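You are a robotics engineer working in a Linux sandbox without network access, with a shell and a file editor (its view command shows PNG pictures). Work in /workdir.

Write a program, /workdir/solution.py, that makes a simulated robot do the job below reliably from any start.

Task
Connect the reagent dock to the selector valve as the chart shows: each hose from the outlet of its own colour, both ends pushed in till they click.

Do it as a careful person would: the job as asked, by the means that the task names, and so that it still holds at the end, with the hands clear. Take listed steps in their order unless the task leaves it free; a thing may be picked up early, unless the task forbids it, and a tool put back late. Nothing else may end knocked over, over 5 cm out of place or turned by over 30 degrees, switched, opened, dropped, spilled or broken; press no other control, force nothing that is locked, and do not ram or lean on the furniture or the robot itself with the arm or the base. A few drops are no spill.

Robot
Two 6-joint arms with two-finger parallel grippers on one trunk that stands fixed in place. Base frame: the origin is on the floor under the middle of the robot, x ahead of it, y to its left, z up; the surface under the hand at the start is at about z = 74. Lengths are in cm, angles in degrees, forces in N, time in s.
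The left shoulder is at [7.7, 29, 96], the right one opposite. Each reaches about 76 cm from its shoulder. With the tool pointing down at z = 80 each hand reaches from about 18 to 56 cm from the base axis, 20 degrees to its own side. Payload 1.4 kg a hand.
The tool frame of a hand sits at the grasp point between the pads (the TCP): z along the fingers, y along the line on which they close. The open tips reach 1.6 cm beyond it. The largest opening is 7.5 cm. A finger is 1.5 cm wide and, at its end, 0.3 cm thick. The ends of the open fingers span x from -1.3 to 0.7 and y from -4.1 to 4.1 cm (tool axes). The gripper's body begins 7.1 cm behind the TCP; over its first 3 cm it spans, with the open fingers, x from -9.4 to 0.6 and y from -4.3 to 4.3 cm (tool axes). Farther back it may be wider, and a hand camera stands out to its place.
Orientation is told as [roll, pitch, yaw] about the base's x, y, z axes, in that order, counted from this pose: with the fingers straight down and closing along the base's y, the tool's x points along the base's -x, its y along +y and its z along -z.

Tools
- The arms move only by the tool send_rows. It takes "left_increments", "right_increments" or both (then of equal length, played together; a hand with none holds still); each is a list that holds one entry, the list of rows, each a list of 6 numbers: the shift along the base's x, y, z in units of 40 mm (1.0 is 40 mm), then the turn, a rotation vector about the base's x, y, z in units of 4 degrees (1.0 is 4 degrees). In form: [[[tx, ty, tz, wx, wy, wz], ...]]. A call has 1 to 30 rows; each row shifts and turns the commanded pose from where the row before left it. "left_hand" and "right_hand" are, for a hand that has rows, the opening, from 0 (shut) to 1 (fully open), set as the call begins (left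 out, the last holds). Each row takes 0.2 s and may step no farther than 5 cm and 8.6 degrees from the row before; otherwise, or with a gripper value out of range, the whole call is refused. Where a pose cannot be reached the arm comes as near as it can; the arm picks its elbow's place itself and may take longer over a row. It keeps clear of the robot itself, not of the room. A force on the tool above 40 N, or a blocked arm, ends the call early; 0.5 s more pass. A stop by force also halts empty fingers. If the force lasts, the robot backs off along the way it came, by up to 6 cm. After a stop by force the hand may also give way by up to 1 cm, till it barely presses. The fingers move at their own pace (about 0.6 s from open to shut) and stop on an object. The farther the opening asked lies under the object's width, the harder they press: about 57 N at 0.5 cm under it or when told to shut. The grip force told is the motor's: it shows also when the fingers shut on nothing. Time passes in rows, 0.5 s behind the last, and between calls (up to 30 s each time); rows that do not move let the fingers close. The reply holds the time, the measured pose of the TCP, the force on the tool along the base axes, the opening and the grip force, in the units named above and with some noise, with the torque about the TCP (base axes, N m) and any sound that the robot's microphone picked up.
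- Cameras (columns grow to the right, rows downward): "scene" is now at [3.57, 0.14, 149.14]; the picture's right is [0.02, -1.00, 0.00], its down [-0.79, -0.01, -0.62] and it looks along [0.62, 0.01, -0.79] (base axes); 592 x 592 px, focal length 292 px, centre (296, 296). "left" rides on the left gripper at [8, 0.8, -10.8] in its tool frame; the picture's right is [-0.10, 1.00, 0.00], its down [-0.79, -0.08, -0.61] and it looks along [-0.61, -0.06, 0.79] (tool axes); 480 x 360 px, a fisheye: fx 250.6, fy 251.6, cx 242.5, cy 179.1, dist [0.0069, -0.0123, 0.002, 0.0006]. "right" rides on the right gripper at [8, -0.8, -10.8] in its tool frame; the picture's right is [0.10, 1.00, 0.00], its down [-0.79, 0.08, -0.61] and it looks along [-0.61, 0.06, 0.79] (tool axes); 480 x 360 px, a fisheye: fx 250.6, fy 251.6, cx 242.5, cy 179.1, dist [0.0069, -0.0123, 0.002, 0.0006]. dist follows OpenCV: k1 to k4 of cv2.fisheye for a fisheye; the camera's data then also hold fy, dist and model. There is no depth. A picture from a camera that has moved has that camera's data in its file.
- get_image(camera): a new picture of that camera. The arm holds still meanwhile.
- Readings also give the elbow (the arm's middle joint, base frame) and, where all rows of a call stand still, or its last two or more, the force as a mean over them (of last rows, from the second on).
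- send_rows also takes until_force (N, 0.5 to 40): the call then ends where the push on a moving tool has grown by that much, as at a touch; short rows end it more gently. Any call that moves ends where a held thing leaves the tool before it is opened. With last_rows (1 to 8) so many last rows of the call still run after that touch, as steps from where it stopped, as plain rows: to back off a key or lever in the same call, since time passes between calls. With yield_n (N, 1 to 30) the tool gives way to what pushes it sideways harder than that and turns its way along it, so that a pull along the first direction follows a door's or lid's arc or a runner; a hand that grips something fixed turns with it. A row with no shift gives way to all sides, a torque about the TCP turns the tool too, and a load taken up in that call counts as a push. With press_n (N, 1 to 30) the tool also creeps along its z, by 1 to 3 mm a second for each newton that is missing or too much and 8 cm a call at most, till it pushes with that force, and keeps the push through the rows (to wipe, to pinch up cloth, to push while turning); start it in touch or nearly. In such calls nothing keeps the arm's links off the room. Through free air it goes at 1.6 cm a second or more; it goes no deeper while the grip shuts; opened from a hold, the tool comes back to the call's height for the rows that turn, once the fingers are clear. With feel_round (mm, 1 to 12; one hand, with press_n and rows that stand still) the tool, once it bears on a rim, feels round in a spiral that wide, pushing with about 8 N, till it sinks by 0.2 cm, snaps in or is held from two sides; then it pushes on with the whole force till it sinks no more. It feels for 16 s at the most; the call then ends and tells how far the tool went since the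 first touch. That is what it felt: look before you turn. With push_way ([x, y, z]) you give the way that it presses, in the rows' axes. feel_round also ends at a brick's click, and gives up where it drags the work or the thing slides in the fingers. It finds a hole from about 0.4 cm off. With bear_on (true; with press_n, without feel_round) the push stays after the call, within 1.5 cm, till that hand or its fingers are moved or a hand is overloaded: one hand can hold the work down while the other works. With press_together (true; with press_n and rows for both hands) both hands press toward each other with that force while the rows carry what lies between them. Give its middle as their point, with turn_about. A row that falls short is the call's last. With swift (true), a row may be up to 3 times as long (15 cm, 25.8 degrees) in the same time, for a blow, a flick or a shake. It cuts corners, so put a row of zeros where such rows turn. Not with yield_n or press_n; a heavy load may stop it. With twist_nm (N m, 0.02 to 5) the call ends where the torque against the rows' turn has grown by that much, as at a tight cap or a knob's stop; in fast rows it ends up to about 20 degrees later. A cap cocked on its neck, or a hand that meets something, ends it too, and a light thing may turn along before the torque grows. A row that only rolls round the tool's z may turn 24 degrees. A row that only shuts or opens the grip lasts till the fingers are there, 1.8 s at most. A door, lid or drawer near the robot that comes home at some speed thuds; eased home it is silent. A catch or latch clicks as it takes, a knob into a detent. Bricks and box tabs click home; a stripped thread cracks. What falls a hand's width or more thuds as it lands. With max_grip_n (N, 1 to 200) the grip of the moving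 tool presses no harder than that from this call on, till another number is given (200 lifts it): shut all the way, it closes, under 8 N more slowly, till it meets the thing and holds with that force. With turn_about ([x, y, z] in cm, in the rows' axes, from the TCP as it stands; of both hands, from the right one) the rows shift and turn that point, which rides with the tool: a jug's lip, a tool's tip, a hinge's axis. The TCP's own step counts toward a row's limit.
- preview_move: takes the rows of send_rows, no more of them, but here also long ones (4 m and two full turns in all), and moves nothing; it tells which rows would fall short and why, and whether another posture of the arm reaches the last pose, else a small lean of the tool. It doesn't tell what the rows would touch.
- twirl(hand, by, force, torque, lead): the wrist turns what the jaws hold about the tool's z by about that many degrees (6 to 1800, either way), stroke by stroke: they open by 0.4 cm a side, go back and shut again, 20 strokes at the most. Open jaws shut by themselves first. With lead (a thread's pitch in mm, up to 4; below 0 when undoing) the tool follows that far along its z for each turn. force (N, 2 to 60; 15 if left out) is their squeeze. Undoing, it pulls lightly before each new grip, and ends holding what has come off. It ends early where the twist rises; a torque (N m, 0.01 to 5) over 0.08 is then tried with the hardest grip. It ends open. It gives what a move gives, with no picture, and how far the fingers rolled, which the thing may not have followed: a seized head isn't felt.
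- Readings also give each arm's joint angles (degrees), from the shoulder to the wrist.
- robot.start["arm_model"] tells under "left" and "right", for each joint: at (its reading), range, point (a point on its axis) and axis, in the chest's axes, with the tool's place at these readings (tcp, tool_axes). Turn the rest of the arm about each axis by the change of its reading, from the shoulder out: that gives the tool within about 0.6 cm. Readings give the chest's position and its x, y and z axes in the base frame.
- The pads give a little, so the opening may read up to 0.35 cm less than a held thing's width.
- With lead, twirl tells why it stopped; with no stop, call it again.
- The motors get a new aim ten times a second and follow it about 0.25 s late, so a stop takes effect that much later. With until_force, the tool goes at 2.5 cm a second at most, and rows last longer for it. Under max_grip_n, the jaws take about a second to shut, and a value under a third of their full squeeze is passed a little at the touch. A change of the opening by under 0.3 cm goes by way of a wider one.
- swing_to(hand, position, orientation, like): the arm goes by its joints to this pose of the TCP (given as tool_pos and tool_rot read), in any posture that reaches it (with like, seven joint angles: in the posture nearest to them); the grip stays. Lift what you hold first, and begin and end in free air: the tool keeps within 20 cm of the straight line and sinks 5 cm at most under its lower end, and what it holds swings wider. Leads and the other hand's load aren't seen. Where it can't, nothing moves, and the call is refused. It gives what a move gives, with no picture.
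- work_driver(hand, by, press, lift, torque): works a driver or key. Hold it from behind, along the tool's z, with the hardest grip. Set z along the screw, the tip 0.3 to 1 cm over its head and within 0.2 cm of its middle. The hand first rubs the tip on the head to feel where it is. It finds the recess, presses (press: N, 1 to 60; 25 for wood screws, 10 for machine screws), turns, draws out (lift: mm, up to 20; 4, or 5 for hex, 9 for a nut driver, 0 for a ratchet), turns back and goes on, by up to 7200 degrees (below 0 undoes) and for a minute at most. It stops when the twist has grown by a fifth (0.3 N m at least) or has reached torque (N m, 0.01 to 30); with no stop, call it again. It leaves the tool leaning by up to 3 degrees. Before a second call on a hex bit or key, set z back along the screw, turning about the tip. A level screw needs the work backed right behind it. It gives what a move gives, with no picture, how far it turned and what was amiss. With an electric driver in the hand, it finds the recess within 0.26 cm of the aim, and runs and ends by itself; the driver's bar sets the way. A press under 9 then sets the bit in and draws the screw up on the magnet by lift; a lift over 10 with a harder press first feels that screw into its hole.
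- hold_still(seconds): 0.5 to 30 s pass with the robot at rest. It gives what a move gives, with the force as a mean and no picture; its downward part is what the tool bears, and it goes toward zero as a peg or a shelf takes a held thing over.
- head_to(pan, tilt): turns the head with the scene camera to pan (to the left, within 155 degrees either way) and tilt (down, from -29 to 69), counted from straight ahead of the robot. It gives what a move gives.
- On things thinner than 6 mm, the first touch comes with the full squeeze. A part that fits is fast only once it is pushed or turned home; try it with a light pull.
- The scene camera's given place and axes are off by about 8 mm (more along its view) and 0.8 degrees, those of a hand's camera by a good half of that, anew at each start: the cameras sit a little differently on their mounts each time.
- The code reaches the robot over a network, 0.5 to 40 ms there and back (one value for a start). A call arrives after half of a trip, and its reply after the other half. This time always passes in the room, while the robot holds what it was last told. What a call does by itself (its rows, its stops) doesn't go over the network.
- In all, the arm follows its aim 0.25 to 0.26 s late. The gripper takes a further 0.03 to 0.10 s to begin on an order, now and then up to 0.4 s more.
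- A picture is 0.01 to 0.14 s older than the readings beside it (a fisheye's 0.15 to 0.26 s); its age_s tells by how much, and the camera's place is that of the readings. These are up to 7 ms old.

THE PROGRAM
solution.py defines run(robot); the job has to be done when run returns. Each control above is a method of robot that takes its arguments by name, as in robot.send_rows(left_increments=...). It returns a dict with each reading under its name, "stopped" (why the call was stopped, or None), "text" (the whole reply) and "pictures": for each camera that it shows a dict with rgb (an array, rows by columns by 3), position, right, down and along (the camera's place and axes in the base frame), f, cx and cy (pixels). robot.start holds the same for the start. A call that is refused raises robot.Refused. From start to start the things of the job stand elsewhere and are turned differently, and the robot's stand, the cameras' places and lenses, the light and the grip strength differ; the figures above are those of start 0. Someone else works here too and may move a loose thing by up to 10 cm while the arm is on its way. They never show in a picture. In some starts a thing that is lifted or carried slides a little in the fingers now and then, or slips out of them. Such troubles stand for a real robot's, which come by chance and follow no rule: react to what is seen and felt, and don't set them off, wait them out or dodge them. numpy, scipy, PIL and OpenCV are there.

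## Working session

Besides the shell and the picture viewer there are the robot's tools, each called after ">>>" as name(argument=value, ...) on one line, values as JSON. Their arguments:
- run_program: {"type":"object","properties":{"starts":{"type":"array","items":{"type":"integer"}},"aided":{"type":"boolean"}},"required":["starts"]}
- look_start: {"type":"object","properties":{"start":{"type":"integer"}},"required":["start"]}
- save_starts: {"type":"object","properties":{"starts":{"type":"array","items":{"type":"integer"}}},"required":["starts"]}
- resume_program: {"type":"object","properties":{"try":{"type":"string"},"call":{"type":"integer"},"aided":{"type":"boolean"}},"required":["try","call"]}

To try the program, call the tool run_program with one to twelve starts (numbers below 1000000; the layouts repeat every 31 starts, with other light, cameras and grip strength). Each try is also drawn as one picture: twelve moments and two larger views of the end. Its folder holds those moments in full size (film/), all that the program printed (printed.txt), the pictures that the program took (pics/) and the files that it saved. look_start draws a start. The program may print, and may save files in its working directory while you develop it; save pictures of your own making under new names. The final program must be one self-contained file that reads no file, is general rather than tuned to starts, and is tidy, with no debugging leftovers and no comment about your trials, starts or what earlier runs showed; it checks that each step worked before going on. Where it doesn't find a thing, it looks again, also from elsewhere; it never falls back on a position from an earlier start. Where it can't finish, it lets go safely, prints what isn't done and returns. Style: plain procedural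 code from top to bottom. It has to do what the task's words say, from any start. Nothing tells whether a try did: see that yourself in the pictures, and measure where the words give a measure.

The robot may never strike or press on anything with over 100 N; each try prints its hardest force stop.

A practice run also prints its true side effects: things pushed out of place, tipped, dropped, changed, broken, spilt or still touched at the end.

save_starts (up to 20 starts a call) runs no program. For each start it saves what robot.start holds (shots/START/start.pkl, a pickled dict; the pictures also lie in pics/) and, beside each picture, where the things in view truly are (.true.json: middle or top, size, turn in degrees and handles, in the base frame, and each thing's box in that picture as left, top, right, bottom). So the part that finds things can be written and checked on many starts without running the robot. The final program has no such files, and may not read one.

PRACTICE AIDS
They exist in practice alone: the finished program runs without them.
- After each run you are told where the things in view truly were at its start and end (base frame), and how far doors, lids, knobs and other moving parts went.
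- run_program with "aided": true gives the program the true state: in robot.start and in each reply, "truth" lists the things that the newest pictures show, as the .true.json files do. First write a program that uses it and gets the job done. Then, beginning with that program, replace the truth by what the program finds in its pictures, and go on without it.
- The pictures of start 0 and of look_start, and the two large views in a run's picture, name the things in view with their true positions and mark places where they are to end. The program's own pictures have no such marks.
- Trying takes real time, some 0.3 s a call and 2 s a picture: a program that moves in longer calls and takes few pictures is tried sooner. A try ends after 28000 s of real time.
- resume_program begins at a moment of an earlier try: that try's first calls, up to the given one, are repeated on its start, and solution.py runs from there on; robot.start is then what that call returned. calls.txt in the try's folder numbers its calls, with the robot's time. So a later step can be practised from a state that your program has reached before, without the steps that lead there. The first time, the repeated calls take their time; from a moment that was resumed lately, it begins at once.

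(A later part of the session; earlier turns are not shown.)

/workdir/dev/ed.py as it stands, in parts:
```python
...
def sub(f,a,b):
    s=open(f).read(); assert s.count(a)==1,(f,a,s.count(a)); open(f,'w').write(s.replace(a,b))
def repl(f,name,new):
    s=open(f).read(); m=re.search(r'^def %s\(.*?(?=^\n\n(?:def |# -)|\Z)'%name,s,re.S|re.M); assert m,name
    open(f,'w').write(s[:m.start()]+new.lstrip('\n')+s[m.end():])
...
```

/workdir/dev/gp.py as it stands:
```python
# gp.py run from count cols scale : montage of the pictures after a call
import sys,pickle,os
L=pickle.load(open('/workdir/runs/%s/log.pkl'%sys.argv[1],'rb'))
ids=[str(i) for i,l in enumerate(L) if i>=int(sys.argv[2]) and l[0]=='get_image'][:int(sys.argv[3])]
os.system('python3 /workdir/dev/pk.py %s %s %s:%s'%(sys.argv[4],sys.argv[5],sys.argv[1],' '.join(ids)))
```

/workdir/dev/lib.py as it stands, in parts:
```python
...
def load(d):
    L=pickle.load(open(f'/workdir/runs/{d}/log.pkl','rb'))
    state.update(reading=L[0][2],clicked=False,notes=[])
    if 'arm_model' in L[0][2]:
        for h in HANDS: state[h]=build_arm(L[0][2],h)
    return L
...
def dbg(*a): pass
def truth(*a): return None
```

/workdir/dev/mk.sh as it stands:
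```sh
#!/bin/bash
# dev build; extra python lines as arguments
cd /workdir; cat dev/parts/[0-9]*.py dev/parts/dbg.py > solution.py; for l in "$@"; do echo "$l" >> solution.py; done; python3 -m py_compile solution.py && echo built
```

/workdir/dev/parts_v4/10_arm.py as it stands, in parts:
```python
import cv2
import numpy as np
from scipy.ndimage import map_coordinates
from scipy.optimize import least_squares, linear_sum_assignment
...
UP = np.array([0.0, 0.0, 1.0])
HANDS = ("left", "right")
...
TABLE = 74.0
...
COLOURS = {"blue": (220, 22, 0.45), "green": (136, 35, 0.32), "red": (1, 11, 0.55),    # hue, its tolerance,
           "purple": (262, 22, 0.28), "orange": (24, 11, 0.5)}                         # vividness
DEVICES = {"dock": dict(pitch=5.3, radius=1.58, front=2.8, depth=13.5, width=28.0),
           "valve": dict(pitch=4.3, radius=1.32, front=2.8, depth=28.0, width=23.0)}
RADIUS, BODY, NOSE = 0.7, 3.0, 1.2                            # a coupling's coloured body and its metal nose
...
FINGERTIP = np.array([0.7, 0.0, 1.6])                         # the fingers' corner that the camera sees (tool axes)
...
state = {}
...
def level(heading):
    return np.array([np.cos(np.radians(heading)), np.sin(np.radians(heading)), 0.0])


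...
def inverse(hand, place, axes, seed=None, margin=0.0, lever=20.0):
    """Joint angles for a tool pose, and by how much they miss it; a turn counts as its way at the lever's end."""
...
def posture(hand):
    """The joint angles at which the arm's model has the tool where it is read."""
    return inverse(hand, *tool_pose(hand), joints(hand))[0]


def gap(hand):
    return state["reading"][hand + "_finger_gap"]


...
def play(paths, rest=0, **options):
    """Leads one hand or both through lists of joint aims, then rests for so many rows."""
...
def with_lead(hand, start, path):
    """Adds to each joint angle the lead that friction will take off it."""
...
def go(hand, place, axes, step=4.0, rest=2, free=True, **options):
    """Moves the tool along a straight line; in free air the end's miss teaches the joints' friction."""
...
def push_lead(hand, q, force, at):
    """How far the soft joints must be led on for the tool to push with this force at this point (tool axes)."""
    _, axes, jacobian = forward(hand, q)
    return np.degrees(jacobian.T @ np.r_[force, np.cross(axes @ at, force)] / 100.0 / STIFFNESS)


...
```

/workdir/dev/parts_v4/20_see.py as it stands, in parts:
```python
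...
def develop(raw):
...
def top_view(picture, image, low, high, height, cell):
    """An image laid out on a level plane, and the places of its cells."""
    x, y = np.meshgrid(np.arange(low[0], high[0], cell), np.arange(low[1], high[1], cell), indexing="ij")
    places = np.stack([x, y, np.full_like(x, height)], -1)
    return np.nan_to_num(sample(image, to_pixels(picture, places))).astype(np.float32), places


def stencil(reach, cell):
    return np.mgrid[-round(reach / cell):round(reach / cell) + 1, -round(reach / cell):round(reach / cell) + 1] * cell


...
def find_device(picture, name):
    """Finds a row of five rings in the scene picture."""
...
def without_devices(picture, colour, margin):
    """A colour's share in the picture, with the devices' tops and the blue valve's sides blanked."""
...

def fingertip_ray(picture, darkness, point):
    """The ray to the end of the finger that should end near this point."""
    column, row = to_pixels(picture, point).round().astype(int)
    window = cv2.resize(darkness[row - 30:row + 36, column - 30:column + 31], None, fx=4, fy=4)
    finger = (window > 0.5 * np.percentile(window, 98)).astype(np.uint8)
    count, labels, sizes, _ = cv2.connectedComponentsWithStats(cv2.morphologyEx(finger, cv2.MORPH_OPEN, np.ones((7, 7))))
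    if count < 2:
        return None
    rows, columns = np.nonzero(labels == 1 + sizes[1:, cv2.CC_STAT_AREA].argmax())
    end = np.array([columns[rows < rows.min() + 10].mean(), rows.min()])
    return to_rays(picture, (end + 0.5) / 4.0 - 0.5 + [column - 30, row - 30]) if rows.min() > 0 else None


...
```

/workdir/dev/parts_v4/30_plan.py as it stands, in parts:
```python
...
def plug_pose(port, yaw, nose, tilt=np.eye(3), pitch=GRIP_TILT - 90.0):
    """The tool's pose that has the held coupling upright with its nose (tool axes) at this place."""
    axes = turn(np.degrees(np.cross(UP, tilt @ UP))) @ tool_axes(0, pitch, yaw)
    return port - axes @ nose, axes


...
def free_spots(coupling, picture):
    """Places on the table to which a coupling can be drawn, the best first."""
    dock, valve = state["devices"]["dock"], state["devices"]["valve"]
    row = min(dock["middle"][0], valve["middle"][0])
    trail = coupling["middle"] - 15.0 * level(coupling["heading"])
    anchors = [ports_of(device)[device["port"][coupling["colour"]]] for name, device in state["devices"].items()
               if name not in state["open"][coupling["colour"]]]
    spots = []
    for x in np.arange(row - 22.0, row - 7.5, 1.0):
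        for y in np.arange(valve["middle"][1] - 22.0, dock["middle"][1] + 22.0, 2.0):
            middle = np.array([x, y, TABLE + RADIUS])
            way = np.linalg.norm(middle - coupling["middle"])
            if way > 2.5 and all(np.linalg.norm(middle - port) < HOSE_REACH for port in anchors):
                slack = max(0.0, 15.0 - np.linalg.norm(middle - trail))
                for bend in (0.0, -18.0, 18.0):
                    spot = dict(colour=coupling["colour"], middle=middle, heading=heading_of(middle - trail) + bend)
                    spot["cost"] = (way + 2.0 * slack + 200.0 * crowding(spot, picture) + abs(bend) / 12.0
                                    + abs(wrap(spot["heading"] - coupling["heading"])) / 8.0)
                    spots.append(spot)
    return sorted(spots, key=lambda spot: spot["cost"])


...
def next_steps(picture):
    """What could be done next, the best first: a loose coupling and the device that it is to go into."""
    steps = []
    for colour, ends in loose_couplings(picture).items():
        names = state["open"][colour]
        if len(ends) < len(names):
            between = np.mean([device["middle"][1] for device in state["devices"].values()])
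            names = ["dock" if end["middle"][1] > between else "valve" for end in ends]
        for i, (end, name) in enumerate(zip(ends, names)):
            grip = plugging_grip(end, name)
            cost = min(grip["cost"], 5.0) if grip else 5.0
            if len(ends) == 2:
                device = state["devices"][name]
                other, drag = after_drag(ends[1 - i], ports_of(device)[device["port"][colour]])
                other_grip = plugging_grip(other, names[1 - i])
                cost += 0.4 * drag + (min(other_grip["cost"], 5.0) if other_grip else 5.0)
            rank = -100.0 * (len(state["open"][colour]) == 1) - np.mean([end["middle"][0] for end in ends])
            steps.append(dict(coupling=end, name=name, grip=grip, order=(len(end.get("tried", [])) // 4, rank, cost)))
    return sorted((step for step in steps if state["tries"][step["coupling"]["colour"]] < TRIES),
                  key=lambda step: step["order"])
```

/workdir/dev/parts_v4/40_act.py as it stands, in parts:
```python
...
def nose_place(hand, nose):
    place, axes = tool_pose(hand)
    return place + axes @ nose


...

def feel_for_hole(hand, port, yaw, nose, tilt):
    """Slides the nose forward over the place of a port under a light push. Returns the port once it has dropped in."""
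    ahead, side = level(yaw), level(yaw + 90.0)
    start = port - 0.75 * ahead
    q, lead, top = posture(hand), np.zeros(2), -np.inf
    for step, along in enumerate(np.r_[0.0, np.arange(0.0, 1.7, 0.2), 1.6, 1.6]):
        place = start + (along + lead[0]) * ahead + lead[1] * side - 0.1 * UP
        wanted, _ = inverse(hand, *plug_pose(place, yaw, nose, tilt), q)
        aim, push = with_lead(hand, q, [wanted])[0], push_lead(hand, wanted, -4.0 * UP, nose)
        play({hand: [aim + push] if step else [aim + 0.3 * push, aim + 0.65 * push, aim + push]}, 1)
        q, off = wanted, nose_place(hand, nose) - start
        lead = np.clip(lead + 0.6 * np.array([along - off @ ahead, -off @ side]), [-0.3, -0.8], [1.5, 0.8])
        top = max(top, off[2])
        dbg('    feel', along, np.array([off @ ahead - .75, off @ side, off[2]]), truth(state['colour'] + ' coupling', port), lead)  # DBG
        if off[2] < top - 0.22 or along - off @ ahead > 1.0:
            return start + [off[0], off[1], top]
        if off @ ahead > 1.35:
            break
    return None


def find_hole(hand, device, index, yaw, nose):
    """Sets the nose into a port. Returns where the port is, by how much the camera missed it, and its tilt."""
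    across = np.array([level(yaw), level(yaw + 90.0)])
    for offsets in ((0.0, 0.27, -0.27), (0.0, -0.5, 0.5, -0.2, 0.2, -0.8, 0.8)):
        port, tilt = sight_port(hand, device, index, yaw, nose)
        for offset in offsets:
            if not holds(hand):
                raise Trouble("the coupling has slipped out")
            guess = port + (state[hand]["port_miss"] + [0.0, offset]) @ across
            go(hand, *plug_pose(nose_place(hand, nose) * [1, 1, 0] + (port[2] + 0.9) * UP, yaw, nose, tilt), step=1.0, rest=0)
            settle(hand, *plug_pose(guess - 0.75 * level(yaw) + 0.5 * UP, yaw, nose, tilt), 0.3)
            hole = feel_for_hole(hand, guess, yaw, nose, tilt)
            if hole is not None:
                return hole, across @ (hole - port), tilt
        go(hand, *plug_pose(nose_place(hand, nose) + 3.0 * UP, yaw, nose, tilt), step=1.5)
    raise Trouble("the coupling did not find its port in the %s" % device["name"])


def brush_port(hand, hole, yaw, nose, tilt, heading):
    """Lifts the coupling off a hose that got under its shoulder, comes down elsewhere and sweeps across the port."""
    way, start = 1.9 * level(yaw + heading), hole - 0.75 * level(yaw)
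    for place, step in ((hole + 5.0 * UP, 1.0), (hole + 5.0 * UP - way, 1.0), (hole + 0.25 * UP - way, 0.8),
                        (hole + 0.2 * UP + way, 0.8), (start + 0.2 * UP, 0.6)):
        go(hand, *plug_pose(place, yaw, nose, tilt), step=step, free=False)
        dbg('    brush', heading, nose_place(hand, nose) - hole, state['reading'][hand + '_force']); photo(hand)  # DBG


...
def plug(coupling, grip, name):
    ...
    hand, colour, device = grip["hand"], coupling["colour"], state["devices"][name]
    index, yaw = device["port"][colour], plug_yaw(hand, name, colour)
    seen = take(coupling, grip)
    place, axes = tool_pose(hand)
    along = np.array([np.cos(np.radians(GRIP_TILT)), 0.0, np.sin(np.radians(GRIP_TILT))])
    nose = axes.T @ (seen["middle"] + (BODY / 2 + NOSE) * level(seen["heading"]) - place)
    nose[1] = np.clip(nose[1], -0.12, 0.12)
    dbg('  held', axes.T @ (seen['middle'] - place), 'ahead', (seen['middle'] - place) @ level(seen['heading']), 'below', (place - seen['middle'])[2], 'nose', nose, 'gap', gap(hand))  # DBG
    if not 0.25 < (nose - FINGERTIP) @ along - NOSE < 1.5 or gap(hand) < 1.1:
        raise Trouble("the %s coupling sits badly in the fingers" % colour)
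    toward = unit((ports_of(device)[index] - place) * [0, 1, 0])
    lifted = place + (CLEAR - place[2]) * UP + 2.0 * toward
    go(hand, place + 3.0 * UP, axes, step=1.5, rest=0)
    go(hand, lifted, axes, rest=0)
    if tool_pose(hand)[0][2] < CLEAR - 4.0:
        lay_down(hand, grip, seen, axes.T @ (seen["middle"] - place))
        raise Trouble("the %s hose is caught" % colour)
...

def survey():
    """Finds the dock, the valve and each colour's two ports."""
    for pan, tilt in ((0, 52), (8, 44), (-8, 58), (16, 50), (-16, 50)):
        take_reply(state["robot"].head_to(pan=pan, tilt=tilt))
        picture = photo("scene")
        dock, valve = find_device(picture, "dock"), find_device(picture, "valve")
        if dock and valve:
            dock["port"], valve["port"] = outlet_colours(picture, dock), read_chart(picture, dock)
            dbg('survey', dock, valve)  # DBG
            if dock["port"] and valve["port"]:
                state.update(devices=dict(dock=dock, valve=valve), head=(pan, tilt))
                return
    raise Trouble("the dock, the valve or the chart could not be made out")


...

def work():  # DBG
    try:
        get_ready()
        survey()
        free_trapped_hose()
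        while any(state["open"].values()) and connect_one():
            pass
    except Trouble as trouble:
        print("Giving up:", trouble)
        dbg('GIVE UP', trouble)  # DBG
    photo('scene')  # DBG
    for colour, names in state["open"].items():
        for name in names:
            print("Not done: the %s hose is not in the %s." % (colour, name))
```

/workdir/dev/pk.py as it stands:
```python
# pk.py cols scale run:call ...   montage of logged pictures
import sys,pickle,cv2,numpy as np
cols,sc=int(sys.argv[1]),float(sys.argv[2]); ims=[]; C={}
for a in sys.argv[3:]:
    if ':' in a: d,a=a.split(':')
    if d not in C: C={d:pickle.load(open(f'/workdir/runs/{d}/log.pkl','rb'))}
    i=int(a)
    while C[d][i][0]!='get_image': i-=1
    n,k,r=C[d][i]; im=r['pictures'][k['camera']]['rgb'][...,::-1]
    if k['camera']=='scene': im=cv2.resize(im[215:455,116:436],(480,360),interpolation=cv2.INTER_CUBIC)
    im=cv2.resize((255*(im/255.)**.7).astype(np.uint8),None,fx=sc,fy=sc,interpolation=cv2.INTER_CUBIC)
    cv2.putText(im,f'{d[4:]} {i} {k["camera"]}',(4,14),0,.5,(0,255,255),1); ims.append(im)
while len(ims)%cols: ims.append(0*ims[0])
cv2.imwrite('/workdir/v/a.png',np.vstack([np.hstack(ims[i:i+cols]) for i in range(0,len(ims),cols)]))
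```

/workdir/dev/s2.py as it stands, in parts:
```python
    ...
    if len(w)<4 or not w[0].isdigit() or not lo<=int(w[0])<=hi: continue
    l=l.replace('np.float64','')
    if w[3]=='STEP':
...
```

View /workdir/v/a.png

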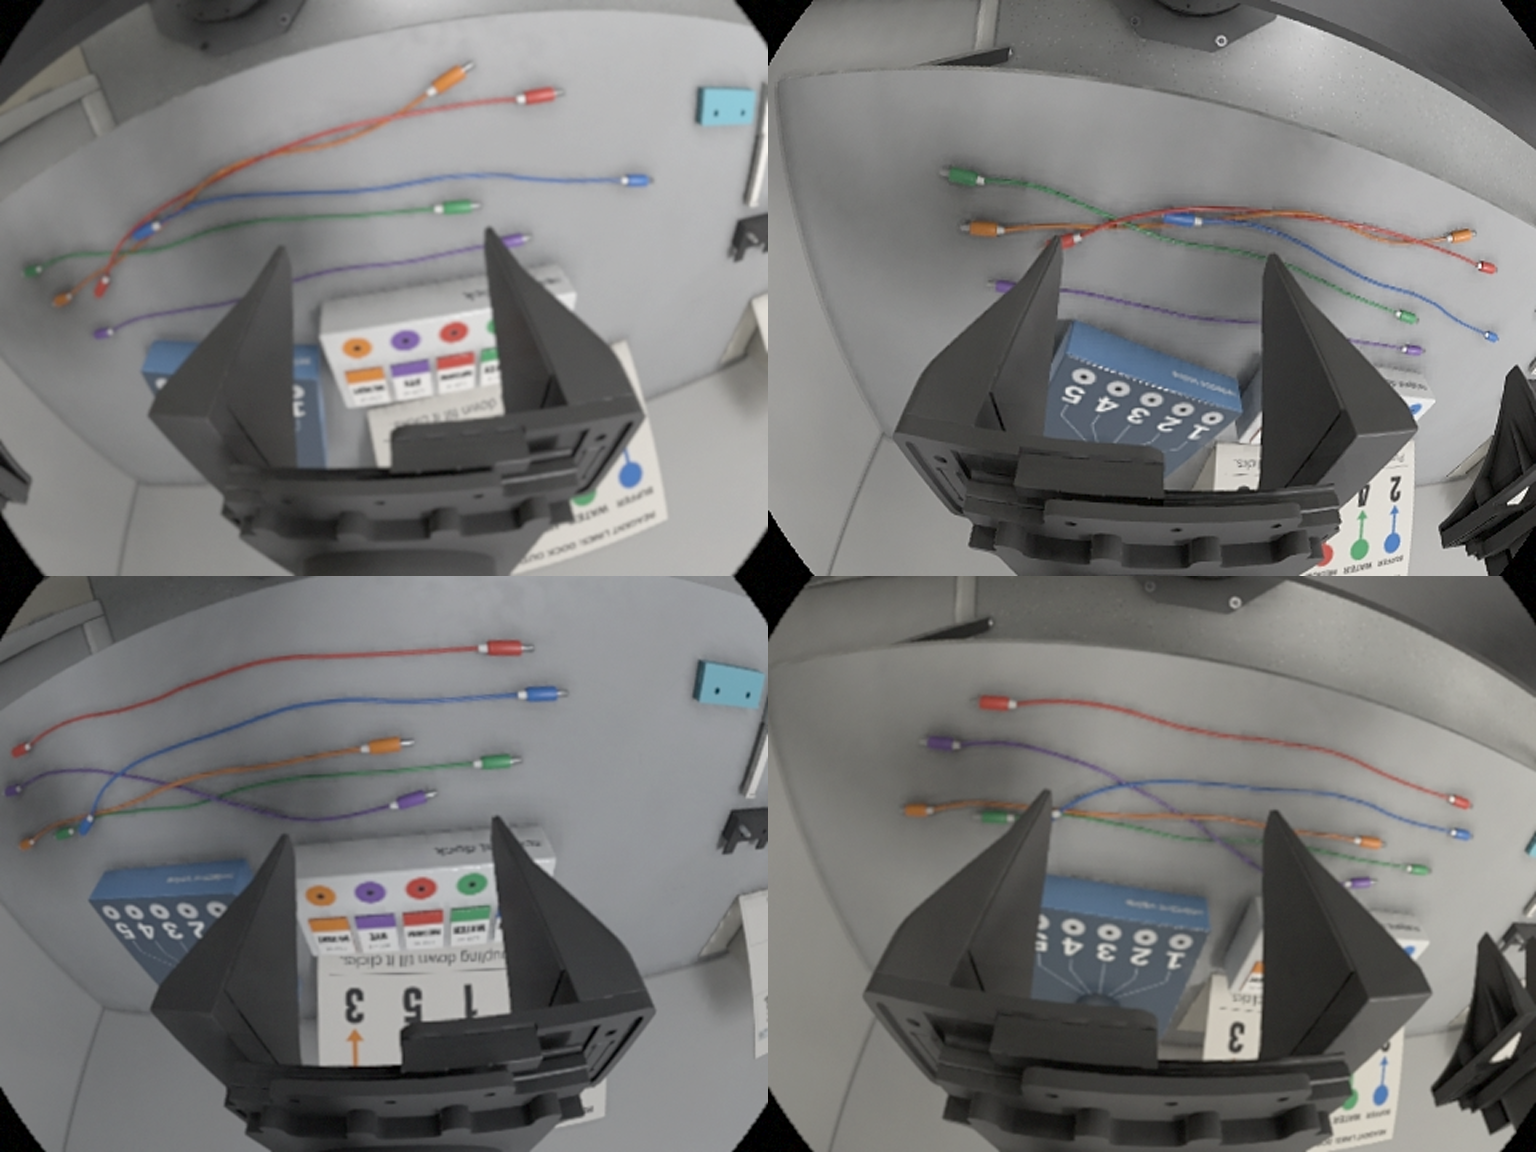

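```bash
cd /workdir; cat > dev/t22.py <<'E'
exec(open('/workdir/dev/lib.py').read())
def overs(p):
    cell=0.1
    V={c:top_view(p,p['share'][c],(20,-40),(50,56),TABLE+.5,cell)[0] for c in COLOURS}
    x,y=stencil(1.6,cell)
    M=np.zeros((5,5))
    for i,a in enumerate(COLOURS):
        A=(V[a]>0.3).astype(np.uint8)
        closed=np.max([cv2.morphologyEx(A,cv2.MORPH_CLOSE,((np.abs(y*level(h)[0]-x*level(h)[1])<0.06)&(np.hypot(x,y)<1.6)).astype(np.uint8)) for h in np.arange(0,180,10.)],0)
        for j,b in enumerate(COLOURS):
            if a!=b: M[j,i]=((closed>A)*(V[b]>0.3)).sum()*cell**2
    return M
if __name__=='__main__':
  import collections
  R=collections.defaultdict(list)
  for s in range(31): R[s].append(pickle.load(open(f'/workdir/shots/{s}/start.pkl','rb')))
  for d in sorted(glob.glob('/workdir/runs/045_*')):
    s=int(d.split('start')[1])
    if s>30: R[s%31].append(pickle.load(open(d+'/log.pkl','rb'))[0][2])
  for s in range(31):
    for st in R[s]:
        out=[]
        Ms=[overs(develop(st['pictures'][h])) for h in HANDS]
        M=sum(Ms)
        for i in range(5):
            for j in range(5):
                if M[i,j]>M[j,i] and M[i,j]>0.04: out.append('%s>%s %.2f+%.2f/%.2f'%(list(COLOURS)[i][0],list(COLOURS)[j][0],Ms[0][i,j],Ms[1][i,j],M[j,i]))
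        print(s,'  '.join(out))
E
python3 dev/t22.py
```

```text
0 b>r 0.05+0.19/0.00  p>b 0.33+0.17/0.16  p>g 0.00+0.21/0.00  p>r 0.35+0.17/0.00
1 r>b 0.04+0.00/0.00  p>b 0.07+0.05/0.00  o>b 0.30+0.26/0.00  o>r 0.05+0.00/0.04  o>p 0.10+0.12/0.02
2 
3 b>r 0.27+0.15/0.00  p>b 0.37+0.47/0.54  p>g 0.16+0.25/0.00  p>r 0.22+0.20/0.00
4 b>p 0.07+0.00/0.00  g>p 0.54+0.00/0.00  g>o 0.72+0.00/0.04
5 p>g 0.12+0.24/0.00
6 g>p 0.44+0.31/0.00
7 p>b 0.24+0.25/0.06
7 b>p 0.00+4.05/0.52
8 g>o 0.06+0.00/0.00
9 
10 p>b 0.40+0.16/0.07  p>o 0.28+0.02/0.00
11 b>p 0.22+0.18/0.11  p>r 0.00+0.10/0.00
12 
13 b>o 0.40+0.42/0.20  r>b 0.12+0.01/0.05  r>p 0.04+0.00/0.01  r>o 0.20+0.08/0.01  p>b 0.23+0.11/0.21  p>o 0.21+0.08/0.00
13 b>o 0.37+0.18/0.22  r>b 0.06+0.03/0.01  r>p 0.06+0.01/0.01  r>o 0.15+0.14/0.01  p>b 0.27+0.29/0.28  p>o 0.16+0.16/0.05
14 
15 
15 
16 b>r 0.17+0.18/0.00  g>p 0.28+0.23/0.00  r>o 0.12+0.04/0.00  p>b 0.14+0.13/0.19  p>r 0.18+0.13/0.00
17 b>r 0.04+0.00/0.00  r>p 0.04+0.00/0.01  p>b 0.55+0.62/1.05
17 b>r 0.09+0.00/0.00  b>p 0.57+0.61/0.93  r>p 0.12+0.06/0.06
18 
18 
19 
20 
21 b>p 0.96+0.49/1.26  b>o 0.05+0.09/0.00  r>b 0.24+0.28/0.39  r>p 0.24+0.12/0.21  r>o 0.35+0.27/0.50  p>g 0.00+0.17/0.00  p>o 0.13+0.06/0.00
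22 b>g 0.24+0.16/0.00  b>r 0.17+0.00/0.13  r>o 0.07+0.11/0.02  p>b 1.41+0.89/0.65  p>r 0.24+0.20/0.00  o>b 0.32+0.00/0.00  o>g 0.35+0.00/0.26
22 b>g 0.28+0.32/0.00  r>b 0.11+0.05/0.14  r>o 0.14+0.10/0.06  p>b 0.39+0.91/0.25  p>r 0.19+0.24/0.02  o>b 0.21+0.01/0.00  o>g 0.45+0.00/0.24  o>p 0.05+0.00/0.00
23 
24 b>r 3.65+1.31/0.00  b>p 3.64+1.48/0.54  r>o 3.16+1.62/2.80  p>r 0.60+0.45/0.00  o>g 0.34+0.00/0.12
24 b>r 2.04+1.23/0.00  b>p 3.66+1.53/0.51  g>o 0.00+0.21/0.17  r>g 0.00+0.31/0.00  r>o 1.60+2.11/2.73  p>r 0.56+0.30/0.00
25 b>r 0.09+0.13/0.00  p>b 0.22+0.14/0.24  p>r 0.28+0.15/0.00
26 b>p 0.74+0.64/0.23  b>o 0.00+0.08/0.00  r>p 0.19+0.21/0.01  r>o 0.39+0.34/0.15  p>g 0.19+0.22/0.00  o>p 0.14+0.00/0.01
26 b>p 0.75+0.58/0.18  r>p 0.20+0.05/0.00  r>o 0.27+0.13/0.26  p>g 0.32+0.03/0.00  o>p 0.17+0.26/0.00
27 g>p 0.37+0.25/0.00  r>p 0.08+0.11/0.00  r>o 0.32+0.17/0.17  o>p 0.00+0.31/0.05
28 o>g 0.14+0.00/0.00
29 p>g 0.16+1.26/0.00
30 g>b 1.14+0.01/0.00  p>b 0.22+0.05/0.00  p>o 0.18+0.00/0.00
```

```bash
cd /workdir; cat > dev/t23.py <<'E'
exec(open('/workdir/dev/lib.py').read())
from scipy.ndimage import uniform_filter1d
def trace(view):
    steps=np.arange(-4,5); total=view[:,0].copy(); back=[]
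    for col in view.T[1:]:
        opts=np.array([np.roll(total,s)-0.03*s*s for s in steps]); back.append(steps[opts.argmax(0)]); total=opts.max(0)+col
    path=[total.argmax()]
    for b in back[::-1]: path.append((path[-1]-b[path[-1]])%len(total))
    path=np.array(path[::-1]); return path, view[path,np.arange(len(path))]
def overs(p,show=None):
    cell=0.15
    V={c:top_view(p,p['share'][c],(20,-40),(50,56),TABLE+.5,cell)[0] for c in COLOURS}
    T={c:trace(V[c]) for c in COLOURS}
    out=[]
    for i,a in enumerate(COLOURS):
        for b in list(COLOURS)[i+1:]:
            d=T[a][0]-T[b][0]
            near=np.abs(d)<=1
            from scipy.ndimage import label
            lab,n=label(np.abs(d)<=4)
            for k in range(1,n+1):
                idx=np.nonzero(lab==k)[0]; lo,hi=idx[0]-1,idx[-1]+1
                if lo<15 or hi>len(d)-15 or d[lo]*d[hi]>0: continue
                sup=min(np.median(T[c][1][s]) for c in (a,b) for s in (slice(lo-12,lo),slice(hi,hi+12)))
                if sup<0.15: continue
                j=idx[np.abs(d[idx])<=max(1,np.abs(d[idx]).min())]
                v=[T[c][1][j].mean()/np.median(T[c][1][np.r_[lo-12:lo,hi:hi+12]]) for c in (a,b)]
                aa,bb=(a,b) if v[0]>v[1] else (b,a)
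                out.append('%s>%s@%d %.1f/%.1f'%(aa[0],bb[0],-40+cell*j.mean(),max(v),min(v)))
    return out
if __name__=='__main__':
  import collections
  R=collections.defaultdict(list)
  for s in range(31): R[s].append(pickle.load(open(f'/workdir/shots/{s}/start.pkl','rb')))
  for d in sorted(glob.glob('/workdir/runs/045_*')):
    s=int(d.split('start')[1])
    if s>30: R[s%31].append(pickle.load(open(d+'/log.pkl','rb'))[0][2])
  for s in range(31):
    for st in R[s]:
        o=[overs(develop(st['pictures'][h])) for h in HANDS]
        if o[0] or o[1]: print(s,' ; '.join(o[0]),' || ',' ; '.join(o[1]))
E
python3 dev/t23.py
```

```text
0 b>r@-4 0.3/0.0 ; p>g@-9 0.0/0.0  ||  b>r@0 0.7/0.0 ; p>g@-5 0.6/0.0
1 o>b@-4 0.9/0.0  ||  o>b@-2 0.9/0.0
3 b>r@15 1.0/0.0 ; p>g@-5 0.8/0.0  ||  b>r@13 0.5/0.0 ; p>g@-8 0.9/0.0
4 g>p@7 1.1/0.0 ; p>g@19 1.2/0.0 ; g>p@25 1.2/0.0  ||  g>p@9 0.8/0.0
5 p>g@-12 0.5/0.0  ||  p>g@-9 0.9/0.0
6 g>p@0 0.9/0.0  ||  g>p@0 0.8/0.0
10 b>o@37 0.0/0.0  ||  b>o@37 0.4/0.0
12   ||  g>p@-3 1.1/0.0
13 o>b@-3 0.4/0.0 ; b>o@17 0.9/0.0  ||  o>b@-3 0.8/0.0 ; b>o@17 1.0/0.0
13 o>b@-2 0.5/0.0 ; b>o@17 0.9/0.0  ||  o>b@-3 0.7/0.0 ; b>o@17 0.6/0.0
16 b>r@1 0.6/0.0 ; g>p@0 0.9/0.0 ; p>o@-3 0.0/0.0  ||  b>r@1 0.7/0.0 ; g>p@0 0.5/0.0 ; p>o@-4 0.6/0.0
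17 b>r@21 0.9/0.0  ||  
17 b>r@21 1.0/0.0  ||  b>r@21 1.0/0.0
21 p>g@12 0.3/0.0  ||  p>g@12 0.9/0.0
22 b>g@16 1.2/0.0 ; b>r@21 0.8/0.0 ; o>b@13 0.8/0.0 ; o>g@6 1.1/0.0  ||  b>g@20 1.2/0.0 ; o>b@17 0.3/0.0 ; o>g@10 1.0/0.0
22 b>g@16 1.0/0.0 ; b>r@21 0.8/0.0 ; o>b@13 0.8/0.0 ; o>g@6 1.1/0.0  ||  b>g@21 1.1/0.0 ; b>r@26 0.0/0.0 ; o>b@17 0.4/0.0
24 r>g@-10 0.2/0.0 ; r>o@-12 1.3/0.0 ; r>o@25 1.1/0.0  ||  r>g@-4 0.8/0.0 ; o>g@-4 0.9/0.0 ; r>o@-6 1.2/0.0 ; r>o@29 1.2/0.0
24 r>o@-10 1.2/0.0 ; r>o@25 1.1/0.0  ||  r>g@-4 0.8/0.0 ; o>g@-3 1.0/0.0 ; r>o@-6 1.1/0.0 ; r>o@30 1.2/0.0
25 b>r@0 0.5/0.0  ||  b>r@3 0.8/0.0
26 b>p@-6 1.3/0.0 ; p>g@4 0.8/0.0 ; o>p@0 0.9/0.0  ||  b>p@-9 1.1/0.0 ; p>g@0 0.9/0.0 ; o>p@-3 0.4/0.0
26 b>p@-8 1.2/0.0 ; p>g@2 0.9/0.0 ; o>p@-2 0.7/0.0  ||  b>p@-9 1.1/0.0 ; p>g@1 1.1/0.0 ; o>p@-3 1.0/0.0
27 g>p@4 0.9/0.0  ||  g>p@3 0.9/0.0 ; g>o@23 0.0/0.0 ; o>p@-8 0.9/0.0
28 o>g@-2 1.0/0.0  ||  o>g@-5 1.1/0.0
30 g>b@-1 0.9/0.0 ; b>o@5 0.2/0.0  ||  g>b@-3 0.7/0.0
```

```bash
cd /workdir; awk '$1>=719 && $1<=864' runs/045_start55/dbg.txt | sed -e "s/np.float64//g; s/array//g" | grep -vE "down|look|rooms|follow" | awk '/feel/{n++; if($5=="0.0"&&p=="0.0"||$5=="0.8"||$5=="1.6")print; p=$5; next} {print}' | cut -c1-220; for d in runs/045_*; do echo -n "$(grep ' held ' $d/dbg.txt | grep ahead | awk '{print $NF}' | sort -n | awk '{a[NR]=$1} END{print a[1] "/" a[int(NR/2)]}') "; done; python3 dev/gp.py 045_start55 735 8 4 0.8
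```

```text
 719  1675  990.4 STEP blue valve [36.2  -0.25 74.7 ] -117.2 {'hand': 'left', 'tilt': 27.0, 'flip': False, 'lean': 0.0, 'cost': (0.0)} plug  true ([36.3, 0.7, 74.7], -31.0, 89)
 730  1695 1006.6   off 0.59 0.2 0.05 True
 732  1700 1008.6   gap 1.2
 732  1700 1008.6   held [-0.39  0.1   1.64] ahead 0.42 below 1.64 nose [1.99 0.12 2.9 ] gap 1.2
 737  1740 1016.6   wide (([57.57,  4.65, 79.99]), ([-6.78,  1.37,  1.49])) ((0.7308590383923177), ([1.  , 0.75, 0.89, 0.78, 0.78]))
 739  1751 1020.3   near (([57.41,  4.83, 80.26]), ([-6.69,  1.58,  0.4 ])) ((0.7394465540616234), ([1.  , 0.69, 0.75, 0.72, 0.72])) nose [55.25  5.34 83.38] true ([55.0, 5.6, 85.8], -171.0, 5)
 742  1758 1023.9   near (([57.32,  5.13, 80.22]), ([-6.19,  2.02,  0.46])) ((0.4938241058604096), ([0.94, 0.61, 0.5 , 0.31, 0.47])) nose [56.89  4.99 82.23] true ([56.6, 5.2, 84.6], -171.0, 4)
 746  1772 1028.7     feel 0.0 [-0.95  0.02 -0.21] ([55.7, 5.9, 82.7], -171.0, 5) [ 0.25 -0.04]
 750  1782 1032.3     feel 0.8 [ 0.04 -0.08 -0.2 ] ([56.6, 5.5, 82.7], -171.0, 6) [0.42 0.11]
 757  1801 1040.0     feel 0.0 [-0.98  0.04 -0.2 ] ([55.7, 6.2, 82.7], -172.0, 6) [ 0.31 -0.05]
 761  1808 1043.8     feel 0.8 [-0.01 -0.07 -0.21] ([56.6, 5.8, 82.7], -172.0, 6) [0.41 0.1 ]
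 768  1824 1051.2     feel 0.0 [-0.88  0.14 -0.19] ([55.8, 6.0, 82.7], -171.0, 6) [ 0.16 -0.15]
 772  1832 1054.9     feel 0.8 [-0.01  0.06 -0.2 ] ([56.6, 5.6, 82.6], -171.0, 6) [ 0.35 -0.38]
 779  1859 1061.9   wide (([57.52,  4.61, 80.01]), ([-6.78,  1.6 ,  1.18])) ((0.7580745760745625), ([0.89, 1.  , 0.89, 0.78, 0.75]))
 781  1866 1065.6   near (([57.49,  4.87, 80.28]), ([-6.85,  1.32,  0.25])) ((0.7649255073454757), ([0.86, 0.97, 0.75, 0.64, 0.72])) nose [54.94  5.49 83.15] true ([54.7, 5.8, 85.5], -172.0, 5)
 784  1873 1069.4   near (([57.42,  5.09, 80.25]), ([-6.51,  1.45, -0.05])) ((0.5497984200632396), ([0.83, 0.86, 0.42, 0.31, 0.47])) nose [56.95  4.97 82.33] true ([56.7, 5.2, 84.7], -172.0, 4)
 789  1885 1075.6     feel 0.0 [-0.86  0.04 -0.19] ([55.8, 5.9, 82.7], -172.0, 5) [ 0.14 -0.04]
 793  1891 1079.2     feel 0.8 [ 0.01 -0.04 -0.21] ([56.6, 5.5, 82.7], -172.0, 5) [0.37 0.02]
 800  1906 1086.7     feel 0.0 [-0.9  -0.01 -0.25] ([55.7, 5.6, 82.7], -172.0, 5) [ 0.18 -0.14]
 804  1913 1090.4     feel 0.8 [-0.02 -0.05 -0.23] ([56.5, 5.2, 82.7], -172.0, 5) [ 0.33 -0.28]
 808  1921 1094.0     feel 1.6 [ 0.88 -0.09 -0.24] ([57.3, 4.8, 82.7], -172.0, 5) [ 0.35 -0.25]
 812  1931 1099.3     feel 0.0 [-0.84  0.09 -0.23] ([56.0, 6.4, 82.7], -172.0, 6) [ 0.22 -0.09]
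 816  1937 1102.9     feel 0.8 [ 0.02 -0.07 -0.2 ] ([56.8, 6.0, 82.7], -172.0, 5) [ 0.34 -0.06]
 823  1947 1110.4     feel 0.0 [-0.88  0.18 -0.23] ([55.9, 6.1, 82.7], -172.0, 5) [ 0.16 -0.22]
 827  1951 1114.0     feel 0.8 [ 0.01  0.05 -0.22] ([56.7, 5.7, 82.7], -172.0, 6) [ 0.29 -0.42]
 834  1962 1121.7     feel 0.0 [-0.85 -0.05 -0.23] ([55.8, 6.0, 82.7], -172.0, 6) [0.16 0.04]
 838  1966 1125.4     feel 0.8 [ 0.12 -0.06 -0.22] ([56.7, 5.7, 82.7], -172.0, 6) [0.26 0.13]
 845  1977 1133.1     feel 0.0 [-0.91 -0.08 -0.27] ([55.6, 5.3, 82.7], -172.0, 5) [ 0.19 -0.07]
 849  1983 1136.8     feel 0.8 [ 0.03  0.03 -0.24] ([56.4, 4.9, 82.7], -172.0, 6) [ 0.3  -0.18]
 856  1995 1144.3     feel 0.0 [-0.89  0.21 -0.21] ([56.1, 6.9, 82.7], -172.0, 6) [ 0.19 -0.13]
 860  2000 1147.9     feel 0.8 [ 0.01  0.1  -0.2 ] ([56.9, 6.5, 82.7], -172.0, 6) [ 0.25 -0.25]
 864  2006 1152.2 TROUBLE the coupling did not find its port in the valve
1.16/1.2 1.17/1.2 1.17/1.2 1.17/1.2 1.17/1.18 1.18/1.19 1.17/1.2 1.18/1.2 1.11/1.19 1.16/1.19 1.06/1.19 1.17/1.19 
```

View /workdir/v/a.png

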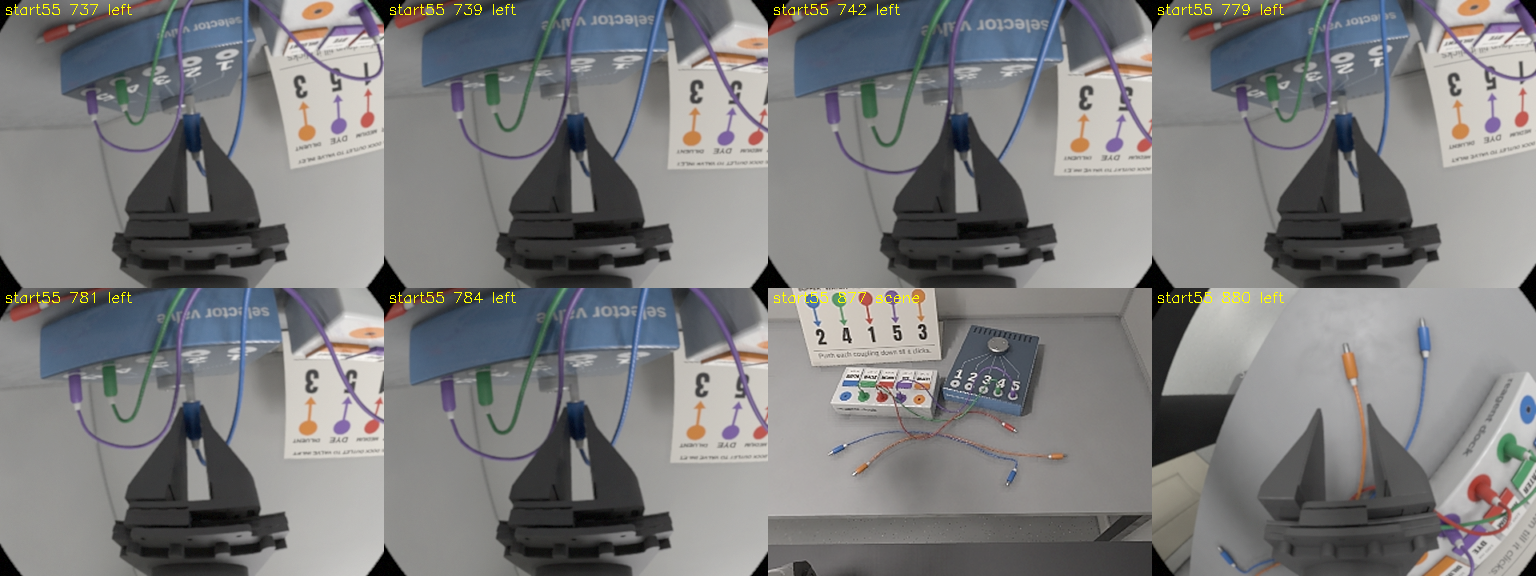

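```bash
cd /workdir; cat dev/ed.py; grep -h plugged runs/045_*/dbg.txt runs/037_*/dbg.txt | python3 -c "
import sys,re,numpy as np
a=np.array([[float(v) for v in re.search(r'\[(.*?)\]',l).group(1).split()] for l in sys.stdin]); print(len(a),np.percentile(a,[0,2,10,50,90,98,100],axis=0).round(2).T)"
python3 - <<'E'
exec(open('/workdir/dev/ed.py').read())
repl(C,'feel_for_hole','''def feel_for_hole(hand, port, yaw, nose, tilt, reach):
    """Slides the nose forward over the place of a port under a light push. Returns the port once it has dropped in."""
    ahead, side = level(yaw), level(yaw + 90.0)
    start = port - reach * ahead
    q, lead, top = posture(hand), np.zeros(2), -np.inf
    for step, along in enumerate(np.minimum(np.r_[0.0, np.arange(0.0, 2.0 * reach + 0.6, 0.2)], 2.0 * reach + 0.1)):
        place = start + (along + lead[0]) * ahead + lead[1] * side - 0.1 * UP
        wanted, _ = inverse(hand, *plug_pose(place, yaw, nose, tilt), q)
        aim, push = with_lead(hand, q, [wanted])[0], push_lead(hand, wanted, -4.0 * UP, nose)
        play({hand: [aim + push] if step else [aim + 0.3 * push, aim + 0.65 * push, aim + push]}, 1)
        q, off = wanted, nose_place(hand, nose) - start
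        lead = np.clip(lead + 0.6 * np.array([along - off @ ahead, -off @ side]), [-0.3, -0.8], [1.5, 0.8])
        # The harder the soft arm pushes, the lower it reads, though the nose stays where it is.
        height = off[2] + (state["reading"][hand + "_force"][2] - 7.0) / 45.0
        top = max(top, height)
        dbg('    feel', along, np.array([off @ ahead - reach, off @ side, off[2]]), truth(state['colour'] + ' coupling', port), lead, height)  # DBG
        if height < top - 0.26 or along - off @ ahead > 1.0:
            return start + [off[0], off[1], top]
        if off @ ahead > 2.0 * reach - 0.15:
            break
    return None
''')
sub(C,'''    for offsets in ((0.0, 0.27, -0.27), (0.0, -0.5, 0.5, -0.2, 0.2, -0.8, 0.8)):''','''    for reach, offsets in ((0.75, (0.0, 0.27, -0.27)), (1.25, (0.0, -0.5, 0.5, -0.25, 0.25, -0.8, 0.8))):''')
sub(C,'''guess - 0.75 * level(yaw) + 0.5 * UP''','''guess - reach * level(yaw) + 0.5 * UP''')
sub(C,'''hole = feel_for_hole(hand, guess, yaw, nose, tilt)''','''hole = feel_for_hole(hand, guess, yaw, nose, tilt, reach)''')
sub(C,'''        brush_port(hand, hole, yaw, nose, tilt, heading)
        if feel_for_hole(hand, hole, yaw, nose, tilt) is None:
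            hole, miss, tilt = find_hole(hand, device, index, yaw, nose)
''','''        dbg('    no click, depth', hole[2] - nose_place(hand, nose)[2])  # DBG
        if nose_place(hand, nose)[2] < hole[2] - 0.2:
            brush_port(hand, hole, yaw, nose, tilt, heading)
            if feel_for_hole(hand, hole, yaw, nose, tilt, 0.75) is not None:
                continue
        go(hand, *plug_pose(nose_place(hand, nose) + 3.0 * UP, yaw, nose, tilt), step=1.5)
        hole, miss, tilt = find_hole(hand, device, index, yaw, nose)
''')
sub(C,'''    if not 0.25 < (nose - FINGERTIP) @ along - NOSE < 1.5 or gap(hand) < 1.1:''','''    if not 0.25 < (nose - FINGERTIP) @ along - NOSE < 1.5 or gap(hand) < 1.135 - 0.015 * len(coupling.get("tried", [])):''')
sub(P,'''    spots = []
    for x in np.arange(row - 22.0''','''    # A coupling that has been sliding back is drawn farther each time.
    spots, far = [], min(1.5 * state["tries"][coupling["colour"]], 10.0)
    for x in np.arange(row - 22.0''')
sub(P,'''                slack = max(0.0, 15.0 - np.linalg.norm(middle - trail))
''','''                slack = max(0.0, 15.0 - np.linalg.norm(middle - trail)) + 1.5 * max(0.0, far - way)
''')
# crossings
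sub(S,'''def fingertip_ray(''','''def trace(view):
    """The smooth line from side to side of a top view that holds the most colour: its row and colour in each column."""
    steps, total, came = np.arange(-4, 5), view[:, 0], []
    for column in view.T[1:]:
        options = np.array([np.roll(total, step) - 0.03 * step ** 2 for step in steps])
        total = options.max(0) + column
        came.append(steps[options.argmax(0)])
    rows = [total.argmax()]
    for step in came[::-1]:
        rows.append((rows[-1] - step[rows[-1]]) % len(total))
    return np.array(rows[::-1]), view[rows[::-1], np.arange(len(rows))]


def crossings(picture):
    """For each crossing of two hoses on the table, the colour that lies on top and the one beneath."""
    row = min(device["middle"][0] for device in state["devices"].values())
    lines = {colour: trace(top_view(picture, without_devices(picture, colour, 1.0), (row - 30.0, -40.0),
                                    (row, 56.0), TABLE + 0.5, 0.15)[0]) for colour in COLOURS}
    found = []
    for upper, lower in permutations(COLOURS, 2):
        apart = lines[upper][0] - lines[lower][0]
        for (close,) in find_objects(label(np.abs(apart) <= 4)[0]):
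            before, after = slice(close.start - 12, close.start), slice(close.stop, close.stop + 12)
            if before.start >= 0 and after.stop <= len(apart) and apart[close.start - 1] * apart[close.stop] < 0:
                usual = min(np.median(lines[colour][1][part]) for colour in (upper, lower) for part in (before, after))
                lead = np.average(lines[upper][1][close] - lines[lower][1][close], weights=0.3 ** np.abs(apart[close]))
                if usual > 0.15 and lead > 0.3 * usual:
                    found.append((upper, lower))
    return found


def fingertip_ray(''')
sub(A,'''import cv2
import numpy as np
from scipy.ndimage import map_coordinates''','''from itertools import permutations

import cv2
import numpy as np
from scipy.ndimage import find_objects, label, map_coordinates''')
sub(P,'''            rank = -100.0 * (len(state["open"][colour]) == 1) - np.mean([end["middle"][0] for end in ends])
''','''            rank = 30.0 * covering - 200.0 * (len(state["open"][colour]) == 1) - np.mean([end["middle"][0] for end in ends])
''')
sub(P,'''        names = state["open"][colour]
        if len(ends) < len(names):''','''        names = state["open"][colour]
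        covering = sum(state["crossings"].count((other, colour)) > state["crossings"].count((colour, other))
                       for other in COLOURS if state["open"][other])
        if len(ends) < len(names):''')
sub(P,'''    """What could be done next, the best first: a loose coupling and the device that it is to go into."""''','''    """What could be done next, the best first: a loose coupling and the device that it is to go into.

    A hose that has been begun comes first, then those that no other lies on, and of these the farthest.
    """''')
sub(C,'''        survey()
''','''        survey()
        state["crossings"] = [pair for hand in HANDS for pair in crossings(develop(robot.start["pictures"][hand]))]
        dbg('CROSS', state['crossings'])  # DBG
''')
sub(C,'''def work():  # DBG
''','''def work():  # DBG
    robot = state['robot']  # DBG
''')
E
cat > dev/t24.py <<'E'
exec(open('/workdir/dev/lib.py').read())
import collections,time
first=pickle.load(open('/workdir/dev/first.pkl','rb'))
R=collections.defaultdict(list)
for s in range(31): R[s].append(pickle.load(open(f'/workdir/shots/{s}/start.pkl','rb')))
for d in sorted(glob.glob('/workdir/runs/045_*')):
    s=int(d.split('start')[1])
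    if s>30: R[s%31].append(pickle.load(open(d+'/log.pkl','rb'))[0][2])
for s in range(31):
    p=develop(first[s]); state['devices']={n:find_device(p,n) for n in DEVICES}
    for st in R[s]:
        t=time.time(); o=[crossings(develop(st['pictures'][h])) for h in HANDS]
        if o[0] or o[1]: print(s,*[' '.join(a[0]+'>'+b[0] for a,b in x)+' |' for x in o],'%.1fs'%(time.time()-t))
E
python3 dev/t24.py
```

```text
import re
def sub(f,a,b):
    s=open(f).read(); assert s.count(a)==1,(f,a,s.count(a)); open(f,'w').write(s.replace(a,b))
def repl(f,name,new):
    s=open(f).read(); m=re.search(r'^def %s\(.*?(?=^\n\n(?:def |# -)|\Z)'%name,s,re.S|re.M); assert m,name
    open(f,'w').write(s[:m.start()]+new.lstrip('\n')+s[m.end():])
A,S,P,C=['/workdir/dev/parts/%s.py'%n for n in ('10_arm','20_see','30_plan','40_act')]
235 [[-1.08 -0.81 -0.59 -0.24  0.02  0.22  0.62]
 [-0.46 -0.24 -0.17  0.02  0.18  0.31  0.47]]
0 b>r | b>r p>g | 1.1s
1 o>b | o>b | 1.2s
3 b>r p>g | b>r p>g | 1.1s
4 g>p g>p p>g | g>p | 1.1s
5 p>g | p>g | 1.0s
6 g>p | g>p | 0.8s
10  | b>o | 0.8s
12  | g>p | 0.9s
13 b>o o>b | b>o o>b | 0.8s
13 b>o | b>o o>b | 0.8s
16 b>r g>p | b>r g>p p>o | 1.3s
17 b>r |  | 1.2s
17 b>r | b>r | 1.2s
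21 b>o r>b p>g | b>o r>b p>g | 0.8s
22 b>g b>r o>b o>g | b>g o>b o>g | 0.8s
22 b>g b>r o>b o>g | b>g o>b | 0.8s
24 r>g r>o r>o | r>g r>o r>o o>g | 0.9s
24 r>o r>o | r>g r>o r>o o>g | 0.9s
25 b>r | b>r | 0.9s
26 b>p p>g o>p | b>p p>g o>p | 0.9s
26 b>p p>g o>p | b>p p>g o>p | 0.9s
27 g>p o>p | g>p o>p | 0.9s
28 o>g | o>g | 0.9s
30 b>o g>b | g>b | 1.2s
```

```bash
cd /workdir; dev/mk.sh
```

```text
built
```

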